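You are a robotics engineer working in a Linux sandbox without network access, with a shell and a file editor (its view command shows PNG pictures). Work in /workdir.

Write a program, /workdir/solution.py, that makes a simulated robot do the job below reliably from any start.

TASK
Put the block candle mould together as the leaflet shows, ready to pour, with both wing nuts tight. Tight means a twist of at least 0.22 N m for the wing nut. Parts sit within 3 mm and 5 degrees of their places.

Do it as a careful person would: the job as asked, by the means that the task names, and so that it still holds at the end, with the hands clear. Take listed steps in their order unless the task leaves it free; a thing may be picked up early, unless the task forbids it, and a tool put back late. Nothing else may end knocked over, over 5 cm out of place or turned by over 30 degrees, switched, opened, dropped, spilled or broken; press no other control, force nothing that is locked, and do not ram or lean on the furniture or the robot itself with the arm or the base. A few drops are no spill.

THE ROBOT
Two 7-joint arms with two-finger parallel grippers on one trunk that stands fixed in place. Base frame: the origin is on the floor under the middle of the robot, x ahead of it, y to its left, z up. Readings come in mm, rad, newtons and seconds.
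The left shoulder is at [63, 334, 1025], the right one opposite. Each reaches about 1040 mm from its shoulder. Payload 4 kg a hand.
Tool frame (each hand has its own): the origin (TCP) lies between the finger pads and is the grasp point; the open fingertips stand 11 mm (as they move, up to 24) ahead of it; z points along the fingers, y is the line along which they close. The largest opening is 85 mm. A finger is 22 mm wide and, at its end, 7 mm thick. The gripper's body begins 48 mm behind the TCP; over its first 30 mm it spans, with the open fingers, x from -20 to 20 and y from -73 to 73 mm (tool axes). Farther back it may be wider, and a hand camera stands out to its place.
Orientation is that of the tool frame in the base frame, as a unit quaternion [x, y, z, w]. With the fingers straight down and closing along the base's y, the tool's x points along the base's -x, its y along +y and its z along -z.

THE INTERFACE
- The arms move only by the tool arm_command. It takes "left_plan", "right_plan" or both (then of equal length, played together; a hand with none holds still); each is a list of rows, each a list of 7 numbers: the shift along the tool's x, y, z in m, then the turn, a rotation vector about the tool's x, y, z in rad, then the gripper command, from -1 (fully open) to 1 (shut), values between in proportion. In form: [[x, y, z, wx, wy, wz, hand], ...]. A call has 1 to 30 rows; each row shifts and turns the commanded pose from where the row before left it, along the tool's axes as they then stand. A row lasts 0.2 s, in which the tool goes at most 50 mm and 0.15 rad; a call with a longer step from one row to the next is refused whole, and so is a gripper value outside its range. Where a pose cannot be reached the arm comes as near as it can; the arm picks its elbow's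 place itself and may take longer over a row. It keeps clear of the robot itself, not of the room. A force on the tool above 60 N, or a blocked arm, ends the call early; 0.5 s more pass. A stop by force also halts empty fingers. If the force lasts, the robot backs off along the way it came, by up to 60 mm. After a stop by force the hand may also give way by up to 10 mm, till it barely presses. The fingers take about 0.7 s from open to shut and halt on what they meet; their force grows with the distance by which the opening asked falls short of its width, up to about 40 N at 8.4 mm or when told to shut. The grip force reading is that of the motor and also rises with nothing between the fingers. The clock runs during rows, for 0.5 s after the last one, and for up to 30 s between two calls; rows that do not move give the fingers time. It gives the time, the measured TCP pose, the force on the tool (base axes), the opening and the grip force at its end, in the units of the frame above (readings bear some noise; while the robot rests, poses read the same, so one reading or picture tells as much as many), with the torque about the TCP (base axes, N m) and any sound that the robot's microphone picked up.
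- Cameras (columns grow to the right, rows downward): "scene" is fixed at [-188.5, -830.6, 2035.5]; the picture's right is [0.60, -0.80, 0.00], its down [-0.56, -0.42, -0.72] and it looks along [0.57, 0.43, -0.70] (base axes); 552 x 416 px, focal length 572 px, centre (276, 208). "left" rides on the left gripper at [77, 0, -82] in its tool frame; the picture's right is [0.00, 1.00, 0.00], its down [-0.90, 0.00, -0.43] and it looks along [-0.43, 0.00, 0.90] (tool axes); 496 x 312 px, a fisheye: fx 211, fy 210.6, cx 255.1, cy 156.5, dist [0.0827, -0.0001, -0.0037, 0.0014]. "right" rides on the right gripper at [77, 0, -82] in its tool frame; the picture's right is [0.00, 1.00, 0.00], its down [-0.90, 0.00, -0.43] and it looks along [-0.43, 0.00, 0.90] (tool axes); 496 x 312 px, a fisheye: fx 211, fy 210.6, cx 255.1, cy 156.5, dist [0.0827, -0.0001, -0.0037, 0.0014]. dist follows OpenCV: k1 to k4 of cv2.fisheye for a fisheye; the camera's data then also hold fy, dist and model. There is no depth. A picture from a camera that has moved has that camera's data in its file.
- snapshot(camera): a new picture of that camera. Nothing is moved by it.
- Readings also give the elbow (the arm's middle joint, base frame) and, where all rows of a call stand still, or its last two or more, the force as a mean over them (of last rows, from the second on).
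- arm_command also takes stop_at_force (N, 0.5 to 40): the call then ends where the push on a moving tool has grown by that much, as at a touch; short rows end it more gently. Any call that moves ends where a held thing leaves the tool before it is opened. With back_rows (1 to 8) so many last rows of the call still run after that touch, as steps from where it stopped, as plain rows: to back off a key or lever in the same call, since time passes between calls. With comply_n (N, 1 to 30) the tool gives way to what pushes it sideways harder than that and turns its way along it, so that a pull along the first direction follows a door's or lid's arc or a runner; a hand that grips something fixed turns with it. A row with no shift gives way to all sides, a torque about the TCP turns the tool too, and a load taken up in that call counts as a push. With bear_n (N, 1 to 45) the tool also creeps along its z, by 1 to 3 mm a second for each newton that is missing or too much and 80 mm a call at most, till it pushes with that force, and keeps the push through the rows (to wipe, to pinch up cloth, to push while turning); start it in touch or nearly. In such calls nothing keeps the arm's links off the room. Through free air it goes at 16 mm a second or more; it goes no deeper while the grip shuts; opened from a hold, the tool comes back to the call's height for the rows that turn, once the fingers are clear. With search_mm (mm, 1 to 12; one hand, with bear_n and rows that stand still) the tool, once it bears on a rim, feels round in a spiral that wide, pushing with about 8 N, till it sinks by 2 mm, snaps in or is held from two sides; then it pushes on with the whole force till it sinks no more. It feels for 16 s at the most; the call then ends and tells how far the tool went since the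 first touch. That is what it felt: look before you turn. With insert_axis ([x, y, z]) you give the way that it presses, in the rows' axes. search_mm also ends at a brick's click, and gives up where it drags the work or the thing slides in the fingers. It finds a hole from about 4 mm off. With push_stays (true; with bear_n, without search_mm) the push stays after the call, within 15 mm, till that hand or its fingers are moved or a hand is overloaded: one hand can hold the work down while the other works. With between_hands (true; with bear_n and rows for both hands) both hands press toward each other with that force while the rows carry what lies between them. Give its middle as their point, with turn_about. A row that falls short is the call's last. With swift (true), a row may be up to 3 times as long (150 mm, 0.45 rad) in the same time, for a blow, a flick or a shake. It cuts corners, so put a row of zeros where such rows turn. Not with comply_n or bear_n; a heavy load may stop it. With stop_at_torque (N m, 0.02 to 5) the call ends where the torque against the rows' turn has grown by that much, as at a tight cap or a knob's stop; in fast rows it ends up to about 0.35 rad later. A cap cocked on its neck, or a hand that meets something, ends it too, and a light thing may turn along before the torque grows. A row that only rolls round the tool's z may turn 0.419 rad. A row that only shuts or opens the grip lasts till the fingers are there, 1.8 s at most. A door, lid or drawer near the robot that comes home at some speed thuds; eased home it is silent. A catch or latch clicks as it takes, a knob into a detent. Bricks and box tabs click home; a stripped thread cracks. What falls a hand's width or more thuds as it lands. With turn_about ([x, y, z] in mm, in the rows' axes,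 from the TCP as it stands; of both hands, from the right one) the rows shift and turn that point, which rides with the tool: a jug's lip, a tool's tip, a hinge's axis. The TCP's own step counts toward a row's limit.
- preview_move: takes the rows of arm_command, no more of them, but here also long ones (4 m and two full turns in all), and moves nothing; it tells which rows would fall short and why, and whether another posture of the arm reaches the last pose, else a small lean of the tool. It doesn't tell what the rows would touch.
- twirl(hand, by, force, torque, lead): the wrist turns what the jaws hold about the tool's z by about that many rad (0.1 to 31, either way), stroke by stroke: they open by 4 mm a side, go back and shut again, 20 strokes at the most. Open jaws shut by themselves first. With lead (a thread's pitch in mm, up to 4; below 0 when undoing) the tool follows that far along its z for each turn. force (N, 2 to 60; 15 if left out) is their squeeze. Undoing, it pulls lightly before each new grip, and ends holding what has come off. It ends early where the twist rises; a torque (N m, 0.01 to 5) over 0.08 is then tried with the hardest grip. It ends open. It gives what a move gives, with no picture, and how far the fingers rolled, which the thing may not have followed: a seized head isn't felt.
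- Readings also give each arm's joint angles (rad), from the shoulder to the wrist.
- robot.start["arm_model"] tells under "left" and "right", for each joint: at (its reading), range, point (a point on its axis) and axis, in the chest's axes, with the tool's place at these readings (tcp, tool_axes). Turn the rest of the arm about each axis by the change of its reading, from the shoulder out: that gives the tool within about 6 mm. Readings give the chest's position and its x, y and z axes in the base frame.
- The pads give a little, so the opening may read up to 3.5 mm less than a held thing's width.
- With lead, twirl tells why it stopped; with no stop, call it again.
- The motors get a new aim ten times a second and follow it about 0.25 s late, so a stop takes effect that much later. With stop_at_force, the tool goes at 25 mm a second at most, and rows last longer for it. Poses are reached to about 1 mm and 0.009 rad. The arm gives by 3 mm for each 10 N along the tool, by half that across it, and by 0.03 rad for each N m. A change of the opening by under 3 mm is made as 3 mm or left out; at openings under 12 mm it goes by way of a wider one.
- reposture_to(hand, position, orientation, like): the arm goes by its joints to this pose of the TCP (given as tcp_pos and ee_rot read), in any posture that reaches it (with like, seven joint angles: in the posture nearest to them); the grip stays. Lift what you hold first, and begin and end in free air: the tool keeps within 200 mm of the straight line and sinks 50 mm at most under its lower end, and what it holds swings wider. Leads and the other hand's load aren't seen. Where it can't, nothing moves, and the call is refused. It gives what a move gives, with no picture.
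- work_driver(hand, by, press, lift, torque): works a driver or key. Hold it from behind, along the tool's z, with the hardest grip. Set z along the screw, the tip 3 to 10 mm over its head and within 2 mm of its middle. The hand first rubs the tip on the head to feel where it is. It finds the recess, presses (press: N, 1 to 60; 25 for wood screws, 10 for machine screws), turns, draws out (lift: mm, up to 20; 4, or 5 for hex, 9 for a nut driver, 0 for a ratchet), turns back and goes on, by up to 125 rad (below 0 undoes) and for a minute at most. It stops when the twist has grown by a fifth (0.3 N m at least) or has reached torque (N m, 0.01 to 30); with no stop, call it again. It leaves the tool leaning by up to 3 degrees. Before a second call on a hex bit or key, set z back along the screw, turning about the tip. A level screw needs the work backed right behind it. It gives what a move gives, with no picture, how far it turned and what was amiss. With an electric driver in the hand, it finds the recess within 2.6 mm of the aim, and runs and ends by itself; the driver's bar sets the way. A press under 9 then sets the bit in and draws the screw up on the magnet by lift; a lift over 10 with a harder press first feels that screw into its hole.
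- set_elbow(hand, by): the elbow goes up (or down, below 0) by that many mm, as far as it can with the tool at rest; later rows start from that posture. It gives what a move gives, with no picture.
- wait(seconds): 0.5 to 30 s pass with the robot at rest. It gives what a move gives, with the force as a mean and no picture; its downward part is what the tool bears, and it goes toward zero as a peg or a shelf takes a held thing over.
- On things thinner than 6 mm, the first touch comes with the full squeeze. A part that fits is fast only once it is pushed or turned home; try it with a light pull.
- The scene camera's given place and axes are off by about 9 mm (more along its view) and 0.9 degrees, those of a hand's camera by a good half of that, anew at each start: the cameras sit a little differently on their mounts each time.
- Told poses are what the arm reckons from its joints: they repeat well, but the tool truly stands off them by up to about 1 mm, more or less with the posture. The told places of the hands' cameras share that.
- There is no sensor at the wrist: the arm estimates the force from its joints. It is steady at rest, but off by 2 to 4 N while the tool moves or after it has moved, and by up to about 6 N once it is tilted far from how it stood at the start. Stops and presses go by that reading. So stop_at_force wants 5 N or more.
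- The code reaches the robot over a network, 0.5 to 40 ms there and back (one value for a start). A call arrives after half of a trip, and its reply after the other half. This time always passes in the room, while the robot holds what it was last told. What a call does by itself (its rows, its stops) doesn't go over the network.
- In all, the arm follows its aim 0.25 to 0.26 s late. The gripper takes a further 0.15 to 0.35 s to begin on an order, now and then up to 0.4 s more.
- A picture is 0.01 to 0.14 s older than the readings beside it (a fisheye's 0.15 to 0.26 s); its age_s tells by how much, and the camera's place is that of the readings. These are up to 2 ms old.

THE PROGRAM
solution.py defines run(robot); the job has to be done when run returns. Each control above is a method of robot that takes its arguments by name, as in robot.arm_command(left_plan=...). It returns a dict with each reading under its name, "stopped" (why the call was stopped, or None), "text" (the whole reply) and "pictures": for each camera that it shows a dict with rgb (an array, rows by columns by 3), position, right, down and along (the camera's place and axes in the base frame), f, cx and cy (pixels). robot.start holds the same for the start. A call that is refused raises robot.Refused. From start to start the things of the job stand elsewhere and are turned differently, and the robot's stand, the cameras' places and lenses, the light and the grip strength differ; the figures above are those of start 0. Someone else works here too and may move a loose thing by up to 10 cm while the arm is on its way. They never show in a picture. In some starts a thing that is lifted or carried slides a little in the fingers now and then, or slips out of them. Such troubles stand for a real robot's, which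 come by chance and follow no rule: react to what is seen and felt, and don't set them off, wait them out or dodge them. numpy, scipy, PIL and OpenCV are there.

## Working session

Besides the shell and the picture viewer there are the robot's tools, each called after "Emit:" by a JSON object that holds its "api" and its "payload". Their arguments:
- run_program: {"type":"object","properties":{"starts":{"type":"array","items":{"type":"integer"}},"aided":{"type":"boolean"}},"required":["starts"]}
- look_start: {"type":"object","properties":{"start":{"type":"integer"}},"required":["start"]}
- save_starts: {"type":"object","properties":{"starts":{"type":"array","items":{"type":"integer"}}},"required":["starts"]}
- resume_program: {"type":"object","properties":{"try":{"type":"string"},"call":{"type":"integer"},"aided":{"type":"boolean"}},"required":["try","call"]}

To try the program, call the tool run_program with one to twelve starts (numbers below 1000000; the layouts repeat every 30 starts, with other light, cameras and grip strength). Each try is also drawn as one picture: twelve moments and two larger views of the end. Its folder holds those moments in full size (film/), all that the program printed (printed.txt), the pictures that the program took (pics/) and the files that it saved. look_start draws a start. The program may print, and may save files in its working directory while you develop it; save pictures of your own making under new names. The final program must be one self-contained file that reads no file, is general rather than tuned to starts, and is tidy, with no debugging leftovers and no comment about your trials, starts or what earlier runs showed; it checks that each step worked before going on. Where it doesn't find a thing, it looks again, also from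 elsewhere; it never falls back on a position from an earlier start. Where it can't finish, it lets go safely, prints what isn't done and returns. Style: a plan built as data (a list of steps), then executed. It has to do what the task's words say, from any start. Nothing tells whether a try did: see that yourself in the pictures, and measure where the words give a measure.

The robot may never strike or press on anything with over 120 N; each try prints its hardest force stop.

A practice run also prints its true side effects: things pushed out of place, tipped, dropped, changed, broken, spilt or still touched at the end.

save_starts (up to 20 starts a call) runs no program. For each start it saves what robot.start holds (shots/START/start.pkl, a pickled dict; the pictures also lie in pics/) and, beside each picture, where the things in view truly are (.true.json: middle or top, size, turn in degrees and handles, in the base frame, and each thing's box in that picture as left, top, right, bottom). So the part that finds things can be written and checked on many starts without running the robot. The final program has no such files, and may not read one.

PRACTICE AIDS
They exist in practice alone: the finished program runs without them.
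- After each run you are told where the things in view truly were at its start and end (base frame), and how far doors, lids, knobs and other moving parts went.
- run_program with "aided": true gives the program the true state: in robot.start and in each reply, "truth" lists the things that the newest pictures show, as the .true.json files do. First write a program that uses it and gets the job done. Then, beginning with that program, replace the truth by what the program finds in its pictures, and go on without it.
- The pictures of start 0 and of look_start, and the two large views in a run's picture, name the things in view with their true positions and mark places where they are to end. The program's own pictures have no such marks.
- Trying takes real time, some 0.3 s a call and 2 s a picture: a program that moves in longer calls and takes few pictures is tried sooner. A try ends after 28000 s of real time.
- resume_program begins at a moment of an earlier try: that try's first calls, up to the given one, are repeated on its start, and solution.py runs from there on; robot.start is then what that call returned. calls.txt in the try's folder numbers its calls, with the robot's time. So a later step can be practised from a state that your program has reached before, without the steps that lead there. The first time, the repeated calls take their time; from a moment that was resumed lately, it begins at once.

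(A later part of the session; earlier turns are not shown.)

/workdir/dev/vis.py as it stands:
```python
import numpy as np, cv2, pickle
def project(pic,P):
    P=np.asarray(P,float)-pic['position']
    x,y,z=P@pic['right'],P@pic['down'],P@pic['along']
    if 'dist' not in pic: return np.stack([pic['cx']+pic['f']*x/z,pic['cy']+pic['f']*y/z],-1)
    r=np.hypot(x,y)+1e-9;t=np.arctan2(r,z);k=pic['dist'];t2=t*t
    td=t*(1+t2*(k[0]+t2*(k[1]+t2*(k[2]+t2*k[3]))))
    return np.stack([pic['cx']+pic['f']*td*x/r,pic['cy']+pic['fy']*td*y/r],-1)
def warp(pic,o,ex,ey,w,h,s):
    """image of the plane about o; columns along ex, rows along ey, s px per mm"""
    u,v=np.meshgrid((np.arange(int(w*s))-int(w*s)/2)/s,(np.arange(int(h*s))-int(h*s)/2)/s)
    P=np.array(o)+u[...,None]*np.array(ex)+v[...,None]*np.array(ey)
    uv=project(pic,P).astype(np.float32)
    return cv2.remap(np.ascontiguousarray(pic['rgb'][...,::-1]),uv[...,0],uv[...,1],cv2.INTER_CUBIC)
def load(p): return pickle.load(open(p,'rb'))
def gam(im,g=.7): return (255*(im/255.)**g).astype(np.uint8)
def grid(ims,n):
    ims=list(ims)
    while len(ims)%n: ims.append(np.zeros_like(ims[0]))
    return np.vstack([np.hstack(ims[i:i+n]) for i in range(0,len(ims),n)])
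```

View /workdir/view/a.png

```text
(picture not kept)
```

```bash
cd /workdir; grep -n "STOP" runs/005_start4/printed.txt; python3 -c "
import sys;sys.path.insert(0,'dev')
from vis import *
def crop(n,f=2):
    im=cv2.imread(f'runs/005_start4/{n}.png')[::-1,::-1]
    im=gam(cv2.resize(im[50:300,110:380],None,fx=f,fy=f,interpolation=cv2.INTER_CUBIC),.75)
    cv2.putText(im,n,(5,20),0,.7,(0,255,0),2);return im
cv2.imwrite('view/a.png',grid([crop(n) for n in 'base0 base1 base2 base3 rod0 rod1'.split()],3))
cv2.imwrite('view/b.png',grid([crop(n) for n in 'bridge0 bridge1 bridge2 nut0 nut1 pin0 pin1 funnel0 funnel1'.split()],3))
cv2.imwrite('view/c.png',grid([crop(n) for n in 'seal0 seal1 wide0 narrow0 half0 half1 half2 half3 half4'.split()],3))
"
```

```text
(no output)
```

View /workdir/view/a.png

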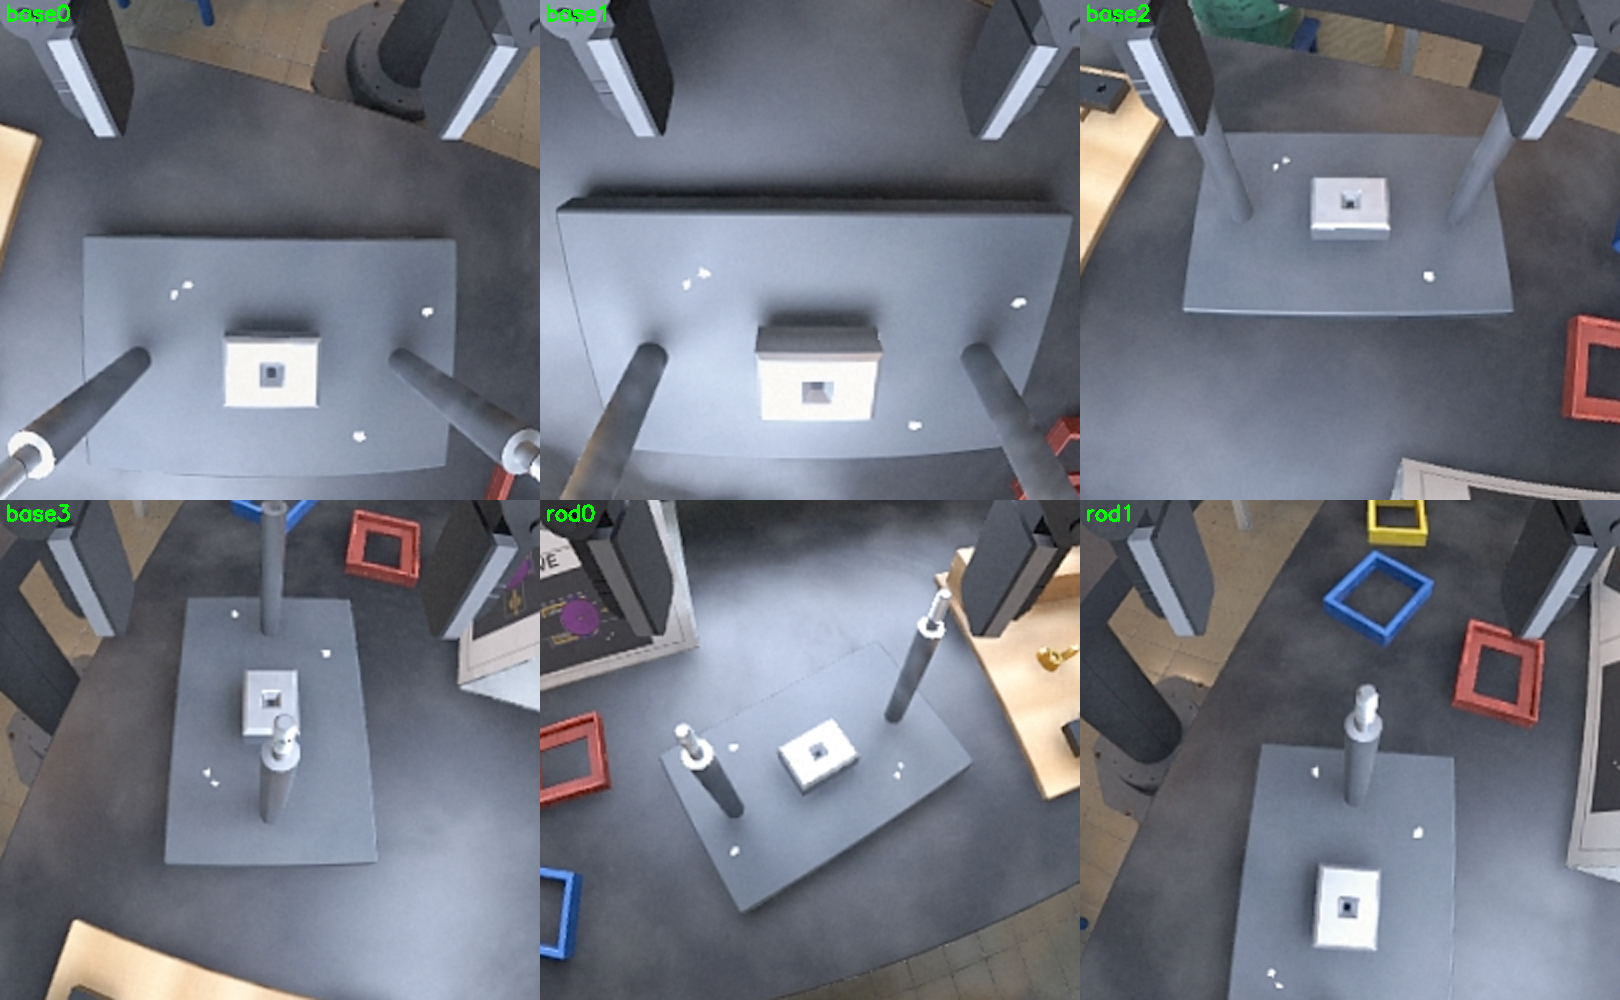

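View /workdir/view/b.png

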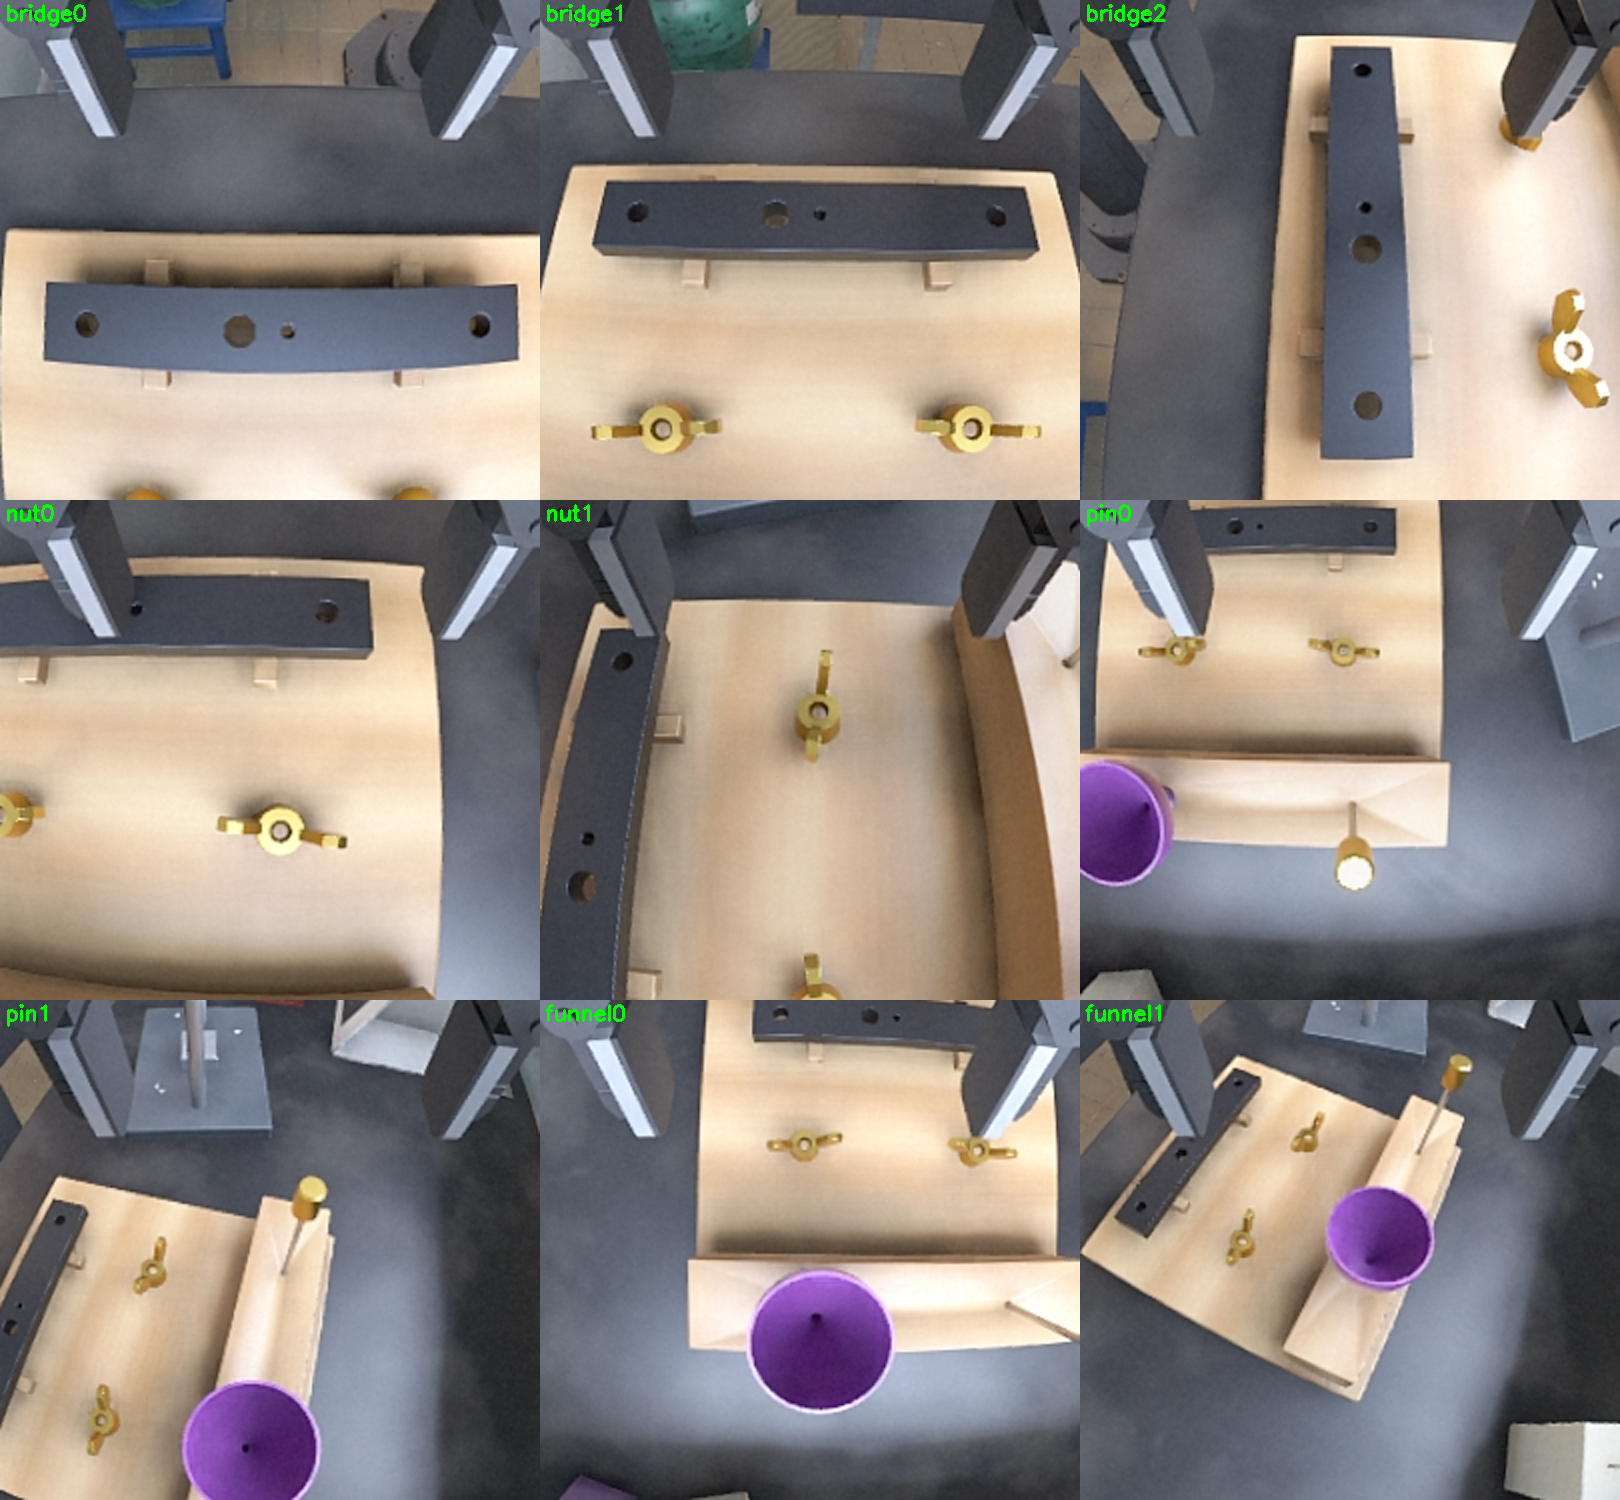

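View /workdir/view/c.png

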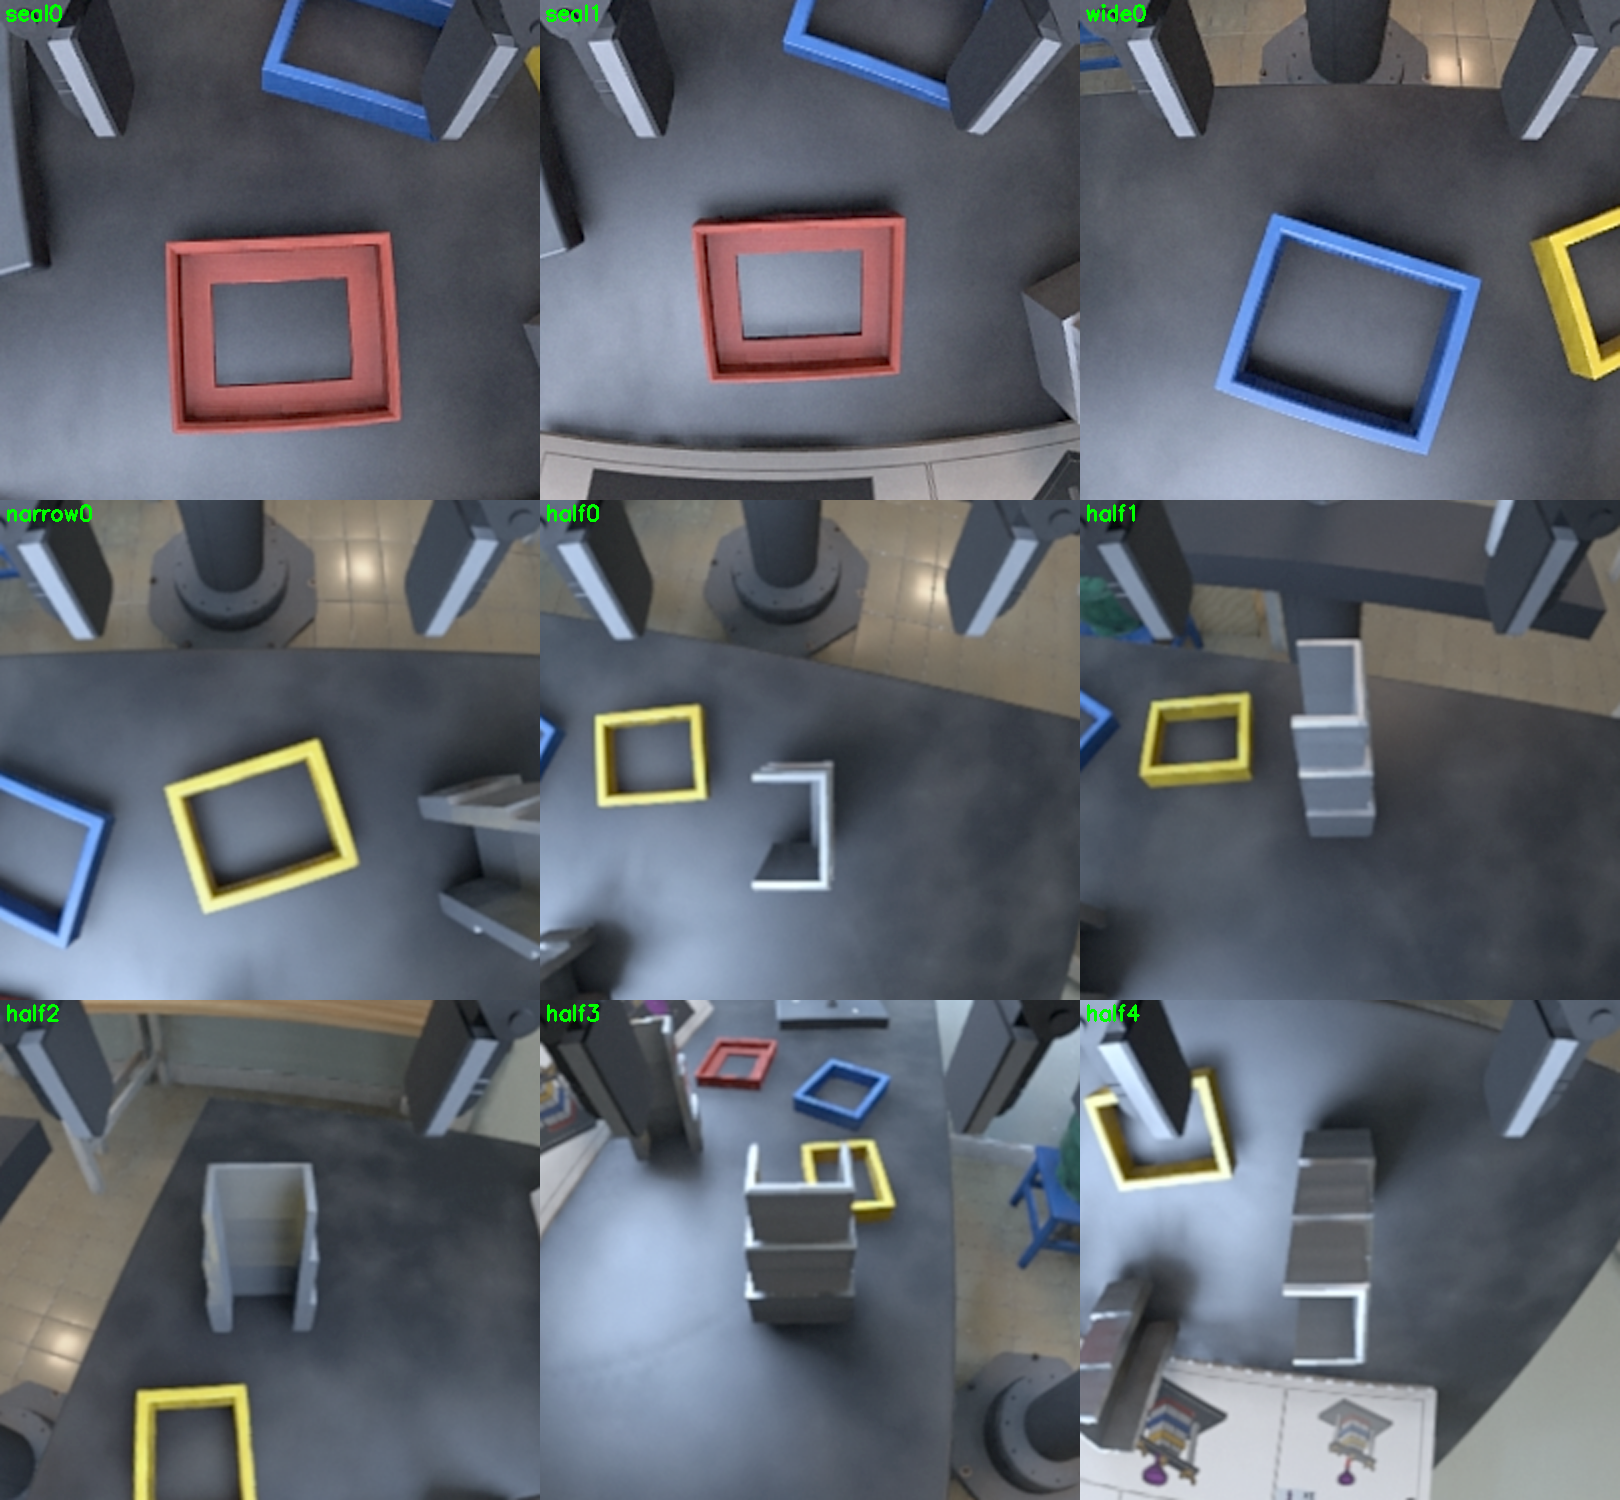

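```bash
cd /workdir; cat > dev/meas.py <<'E'
from vis import *
def rect(path,c,yaw,z,w,h,s,label='',vert=None,g=.75,step=10):
    d=load(path);a=np.radians(yaw);ex=np.array([np.cos(a),np.sin(a),0]);ey=np.array([np.sin(a),-np.cos(a),0])
    o=np.array([c[0],c[1],z],float)
    if vert is not None: o=o-ey*vert;ey=np.array([0,0,-1.])
    im=gam(warp(d['pic'],o,ex,ey,w,h,s),g)
    H,W=im.shape[:2]
    for x in range(-200,201,step):
        for y in range(-200,201,step):
            p=(int(W/2+x*s),int(H/2+y*s));cv2.drawMarker(im,p,(0,255,0) if x or y else (0,0,255),0,5)
    cv2.putText(im,label,(5,20),0,.6,(0,255,0),2);return im
E
python3 -c "
import sys;sys.path.insert(0,'dev')
from meas import *
R='runs/005_start4/%s.pkl'
ims=[rect(R%n,(617,-214),-74,z,66,50,8,f'{n} {z}') for n,z in [('base0',926),('base1',926),('base2',926),('rod1',926)]]
ims+=[rect(R%n,(665,-46),-88,z,66,50,8,f'{n} {z}') for n,z in [('seal0',904),('seal1',904)]]
cv2.imwrite('view/a.png',grid(ims,3))
ims=[rect(R%n,(617,-214),-74,z,190,150,4,f'{n} {z}',v) for n,z,v in [('base0',912,None),('base1',912,None),('base2',970,0),('base1',970,0)]]
cv2.imwrite('view/b.png',grid(ims,2))
"
```

```text
(no output)
```

View /workdir/view/a.png

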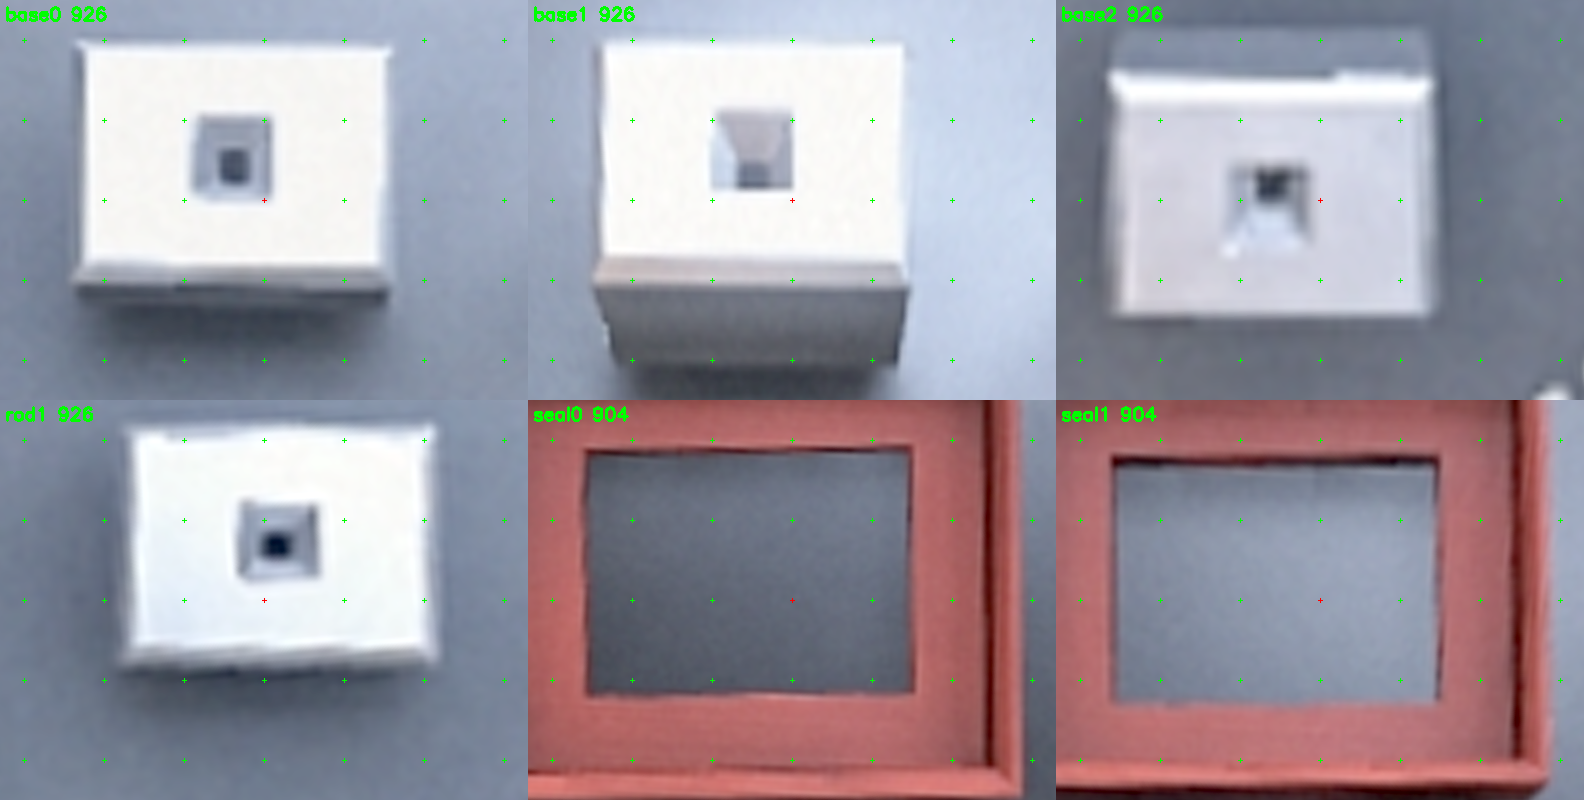

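View /workdir/view/b.png

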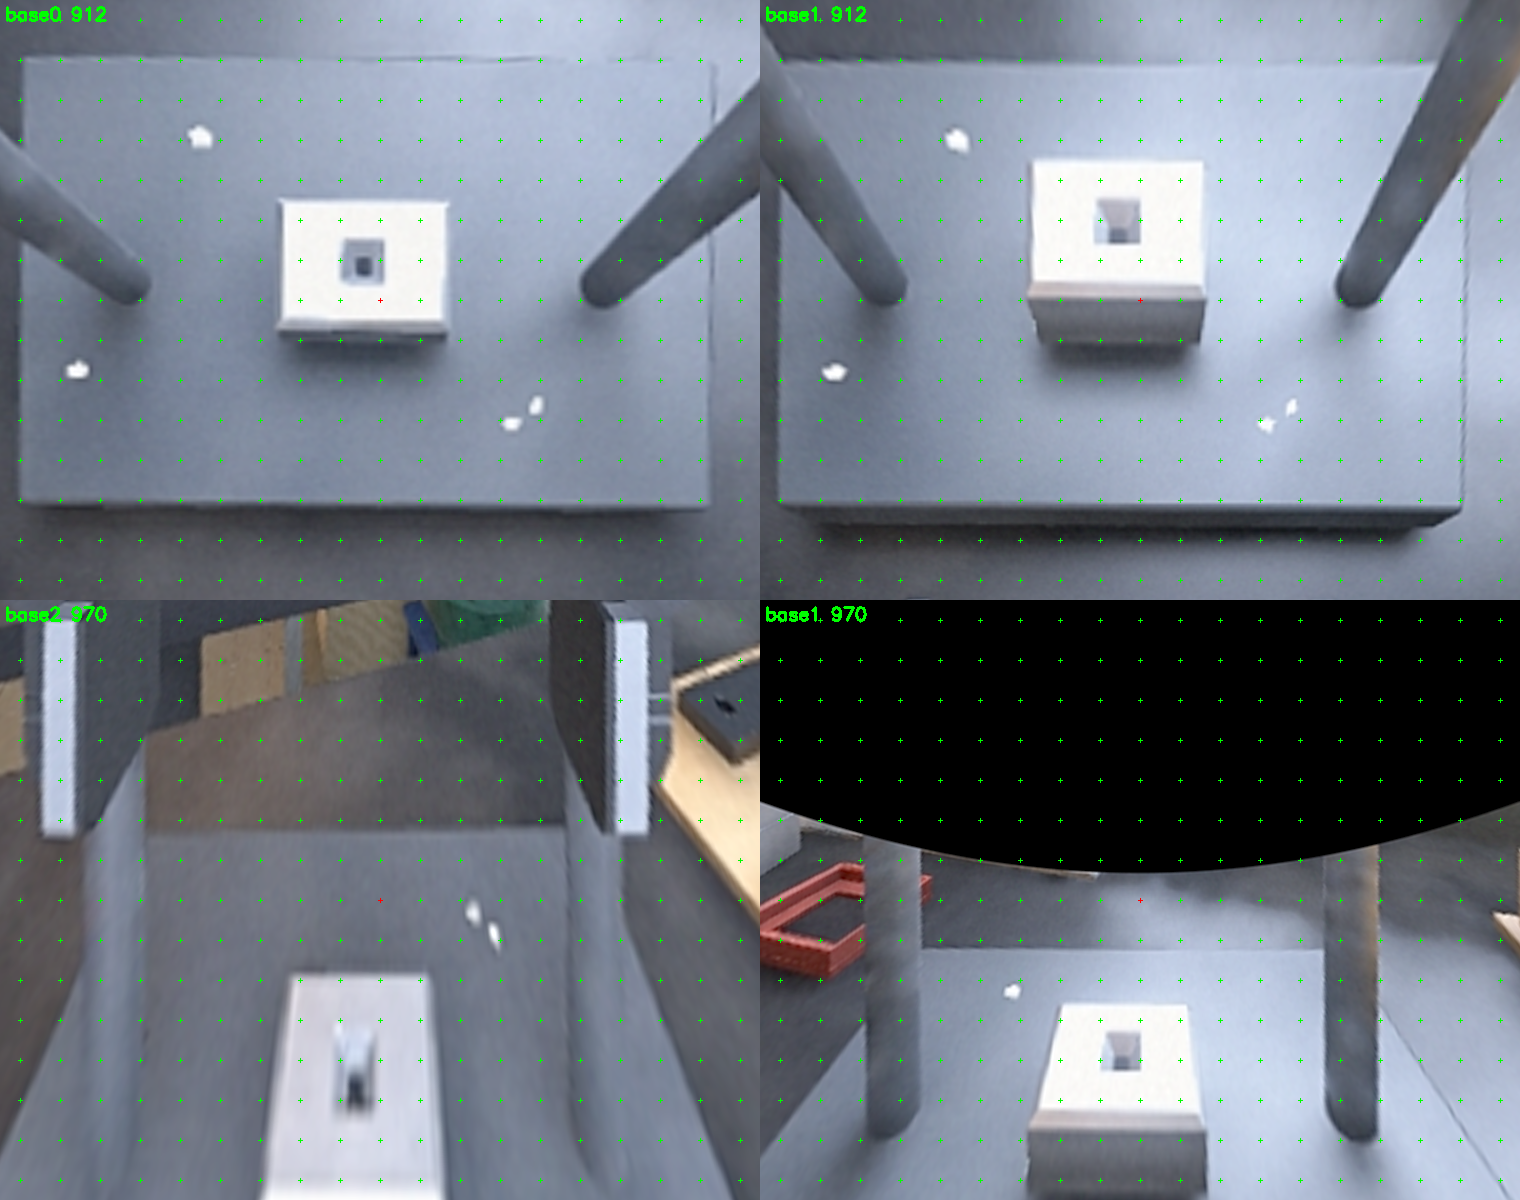

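```bash
cd /workdir; python3 -c "
import sys;sys.path.insert(0,'dev')
from vis import *
import glob
from scipy.spatial.transform import Rotation as Rot
np.set_printoptions(suppress=True,precision=3,linewidth=200)
for f in sorted(glob.glob('runs/005_start4/*.pkl'))[:16]:
    d=load(f);p=d['pic'];C=np.array([p['right'],p['down'],p['along']]).T
    print(f[16:],d['side'],d['R'].T@(p['position']-d['p']),(d['R'].T@C)[:,2],(d['R'].T@C)[:,0],p['f'],p['fy'],p['cx'],p['cy'],p['dist'])
for s in range(8):
    d=load(f'shots/{s}/start.pkl')
    for side in ['right','left']:
        p=d['pictures'][side];C=np.array([p['right'],p['down'],p['along']]).T;R=Rot.from_quat(d[side+'_ee_rot']).as_matrix()
        print(s,side,R.T@(p['position']-d[side+'_tcp_pos']),(R.T@C)[:,2],(R.T@C)[:,0],p['f'],p['fy'],p['cx'],p['cy'],p['dist'],p['rgb'].shape)
"; cat runs/005_start4/calls.txt | head -20; python3 -c "
import sys;sys.path.insert(0,'/workdir/dev')
from vis import *
ims=[gam(cv2.resize(cv2.imread(f'/workdir/shots/{s}/pics/000_right.png')[150:,70:430],None,fx=2.2,fy=2.2,interpolation=cv2.INTER_CUBIC),.6) for s in range(8)]
cv2.imwrite('/workdir/view/a.png',grid(ims,2))
"
```

```text
base0.pkl right [ 76.991   0.71  -81.818] [-0.431 -0.001  0.903] [-0.001  1.     0.   ] 211.0 210.6 255.1 156.5 [ 0.083 -0.    -0.004  0.001]
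base1.pkl right [ 77.023   0.49  -81.917] [-0.429  0.001  0.903] [-0.001  1.    -0.001] 211.0 210.6 255.1 156.5 [ 0.083 -0.    -0.004  0.001]
base2.pkl right [ 76.594   0.727 -81.62 ] [-0.43  -0.     0.903] [-0.  1. -0.] 211.0 210.6 255.1 156.5 [ 0.083 -0.    -0.004  0.001]
base3.pkl right [ 77.562   0.32  -81.766] [-0.432 -0.002  0.902] [-0.     1.     0.002] 211.0 210.6 255.1 156.5 [ 0.083 -0.    -0.004  0.001]
base4.pkl right [ 76.742  -0.198 -81.934] [-0.43  -0.001  0.903] [-0.002  1.     0.001] 211.0 210.6 255.1 156.5 [ 0.083 -0.    -0.004  0.001]
bridge0.pkl right [ 77.081   0.433 -81.799] [-0.431 -0.     0.902] [-0.001  1.    -0.   ] 211.0 210.6 255.1 156.5 [ 0.083 -0.    -0.004  0.001]
bridge1.pkl right [ 76.701   0.61  -81.899] [-0.43  -0.     0.903] [-0.  1.  0.] 211.0 210.6 255.1 156.5 [ 0.083 -0.    -0.004  0.001]
bridge2.pkl right [ 77.171   0.312 -81.518] [-0.431 -0.001  0.903] [-0.001  1.     0.001] 211.0 210.6 255.1 156.5 [ 0.083 -0.    -0.004  0.001]
funnel0.pkl right [ 77.159   0.156 -81.889] [-0.429  0.     0.903] [-0.002  1.    -0.001] 211.0 210.6 255.1 156.5 [ 0.083 -0.    -0.004  0.001]
funnel1.pkl right [ 77.368  -0.113 -81.936] [-0.431  0.     0.902] [-0.002  1.    -0.001] 211.0 210.6 255.1 156.5 [ 0.083 -0.    -0.004  0.001]
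half0.pkl left [ 75.975   1.074 -80.539] [-0.431  0.001  0.902] [-0.002  1.    -0.002] 211.0 210.6 255.1 156.5 [ 0.083 -0.    -0.004  0.001]
half1.pkl left [ 75.96    1.192 -80.668] [-0.429 -0.001  0.903] [-0.001  1.     0.001] 211.0 210.6 255.1 156.5 [ 0.083 -0.    -0.004  0.001]
half2.pkl left [ 78.421   0.886 -80.485] [-0.432 -0.002  0.902] [-0.003  1.     0.001] 211.0 210.6 255.1 156.5 [ 0.083 -0.    -0.004  0.001]
half3.pkl left [ 76.101  -1.153 -80.33 ] [-0.43   0.001  0.903] [-0.     1.    -0.001] 211.0 210.6 255.1 156.5 [ 0.083 -0.    -0.004  0.001]
half4.pkl left [ 75.466   1.097 -81.578] [-0.43   0.001  0.903] [-0.001  1.    -0.001] 211.0 210.6 255.1 156.5 [ 0.083 -0.    -0.004  0.001]
narrow0.pkl left [ 75.854   1.239 -80.681] [-0.43   0.     0.903] [-0.001  1.    -0.001] 211.0 210.6 255.1 156.5 [ 0.083 -0.    -0.004  0.001]
0 right [ 76.4   0.6 -82. ] [-0.43  -0.001  0.903] [-0.001  1.     0.001] 211.0 210.6 255.1 156.5 [ 0.083 -0.    -0.004  0.001] (312, 496, 3)
0 left [ 75.54    0.249 -80.551] [-0.43   0.001  0.903] [ 0.     1.    -0.001] 211.0 210.6 255.1 156.5 [ 0.083 -0.    -0.004  0.001] (312, 496, 3)
1 right [ 76.501   0.347 -81.6  ] [-0.432 -0.001  0.902] [-0.001  1.     0.001] 211.0 210.6 255.1 156.5 [ 0.083 -0.    -0.004  0.001] (312, 496, 3)
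1 left [ 76.101   0.362 -80.904] [-0.432  0.001  0.902] [ 0.     1.    -0.001] 211.0 210.6 255.1 156.5 [ 0.083 -0.    -0.004  0.001] (312, 496, 3)
2 right [ 77.536   0.3   -82.255] [-0.43   0.     0.903] [-0.001  1.    -0.001] 211.0 210.6 255.1 156.5 [ 0.083 -0.    -0.004  0.001] (312, 496, 3)
2 left [ 77.8     1.54  -80.203] [-0.43   0.001  0.903] [-0.001  1.    -0.001] 211.0 210.6 255.1 156.5 [ 0.083 -0.    -0.004  0.001] (312, 496, 3)
3 right [ 76.101   0.248 -81.9  ] [-0.431  0.     0.902] [0.001 1.    0.   ] 211.0 210.6 255.1 156.5 [ 0.083 -0.    -0.004  0.001] (312, 496, 3)
3 left [ 75.838  -0.752 -80.552] [-0.43   0.001  0.903] [ 0.001  1.    -0.001] 211.0 210.6 255.1 156.5 [ 0.083 -0.    -0.004  0.001] (312, 496, 3)
4 right [ 76.935  -0.69  -82.055] [-0.43  -0.001  0.903] [-0.001  1.     0.001] 211.0 210.6 255.1 156.5 [ 0.083 -0.    -0.004  0.001] (312, 496, 3)
4 left [ 77.698  -1.255 -80.4  ] [-0.431 -0.001  0.902] [-0.     1.     0.001] 211.0 210.6 255.1 156.5 [ 0.083 -0.    -0.004  0.001] (312, 496, 3)
5 right [ 77.028  -0.754 -82.193] [-0.432  0.002  0.902] [ 0.002  1.    -0.001] 211.0 210.6 255.1 156.5 [ 0.083 -0.    -0.004  0.001] (312, 496, 3)
5 left [ 77.837  -1.417 -80.453] [-0.431  0.002  0.902] [ 0.002  1.    -0.001] 211.0 210.6 255.1 156.5 [ 0.083 -0.    -0.004  0.001] (312, 496, 3)
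6 right [ 76.3  -0.2 -81.8] [-0.43   0.     0.903] [0. 1. 0.] 211.0 210.6 255.1 156.5 [ 0.083 -0.    -0.004  0.001] (312, 496, 3)
6 left [ 75.66   -0.551 -80.649] [-0.43   0.001  0.903] [-0.     1.    -0.001] 211.0 210.6 255.1 156.5 [ 0.083 -0.    -0.004  0.001] (312, 496, 3)
7 right [ 77.4  -0.2 -82. ] [-0.43   0.     0.903] [-0.002  1.    -0.001] 211.0 210.6 255.1 156.5 [ 0.083 -0.    -0.004  0.001] (312, 496, 3)
7 left [ 78.1    -0.218 -80.9  ] [-0.43   0.001  0.903] [-0.001  1.    -0.002] 211.0 210.6 255.1 156.5 [ 0.083 -0.    -0.004  0.001] (312, 496, 3)
1 3.7 s arm_command
2 11.7 s reposture_to
3 12.5 s arm_command
4 13.8 s arm_command
5 14.9 s arm_command
6 14.9 s snapshot
7 16.0 s arm_command
8 17.6 s arm_command
9 19.8 s arm_command
10 19.9 s snapshot
11 21.9 s arm_command
12 24.3 s arm_command
13 25.0 s arm_command
14 25.0 s snapshot
15 25.7 s arm_command
16 29.1 s arm_command
17 29.9 s arm_command
18 29.9 s snapshot
19 30.8 s arm_command
20 35.7 s arm_command
```

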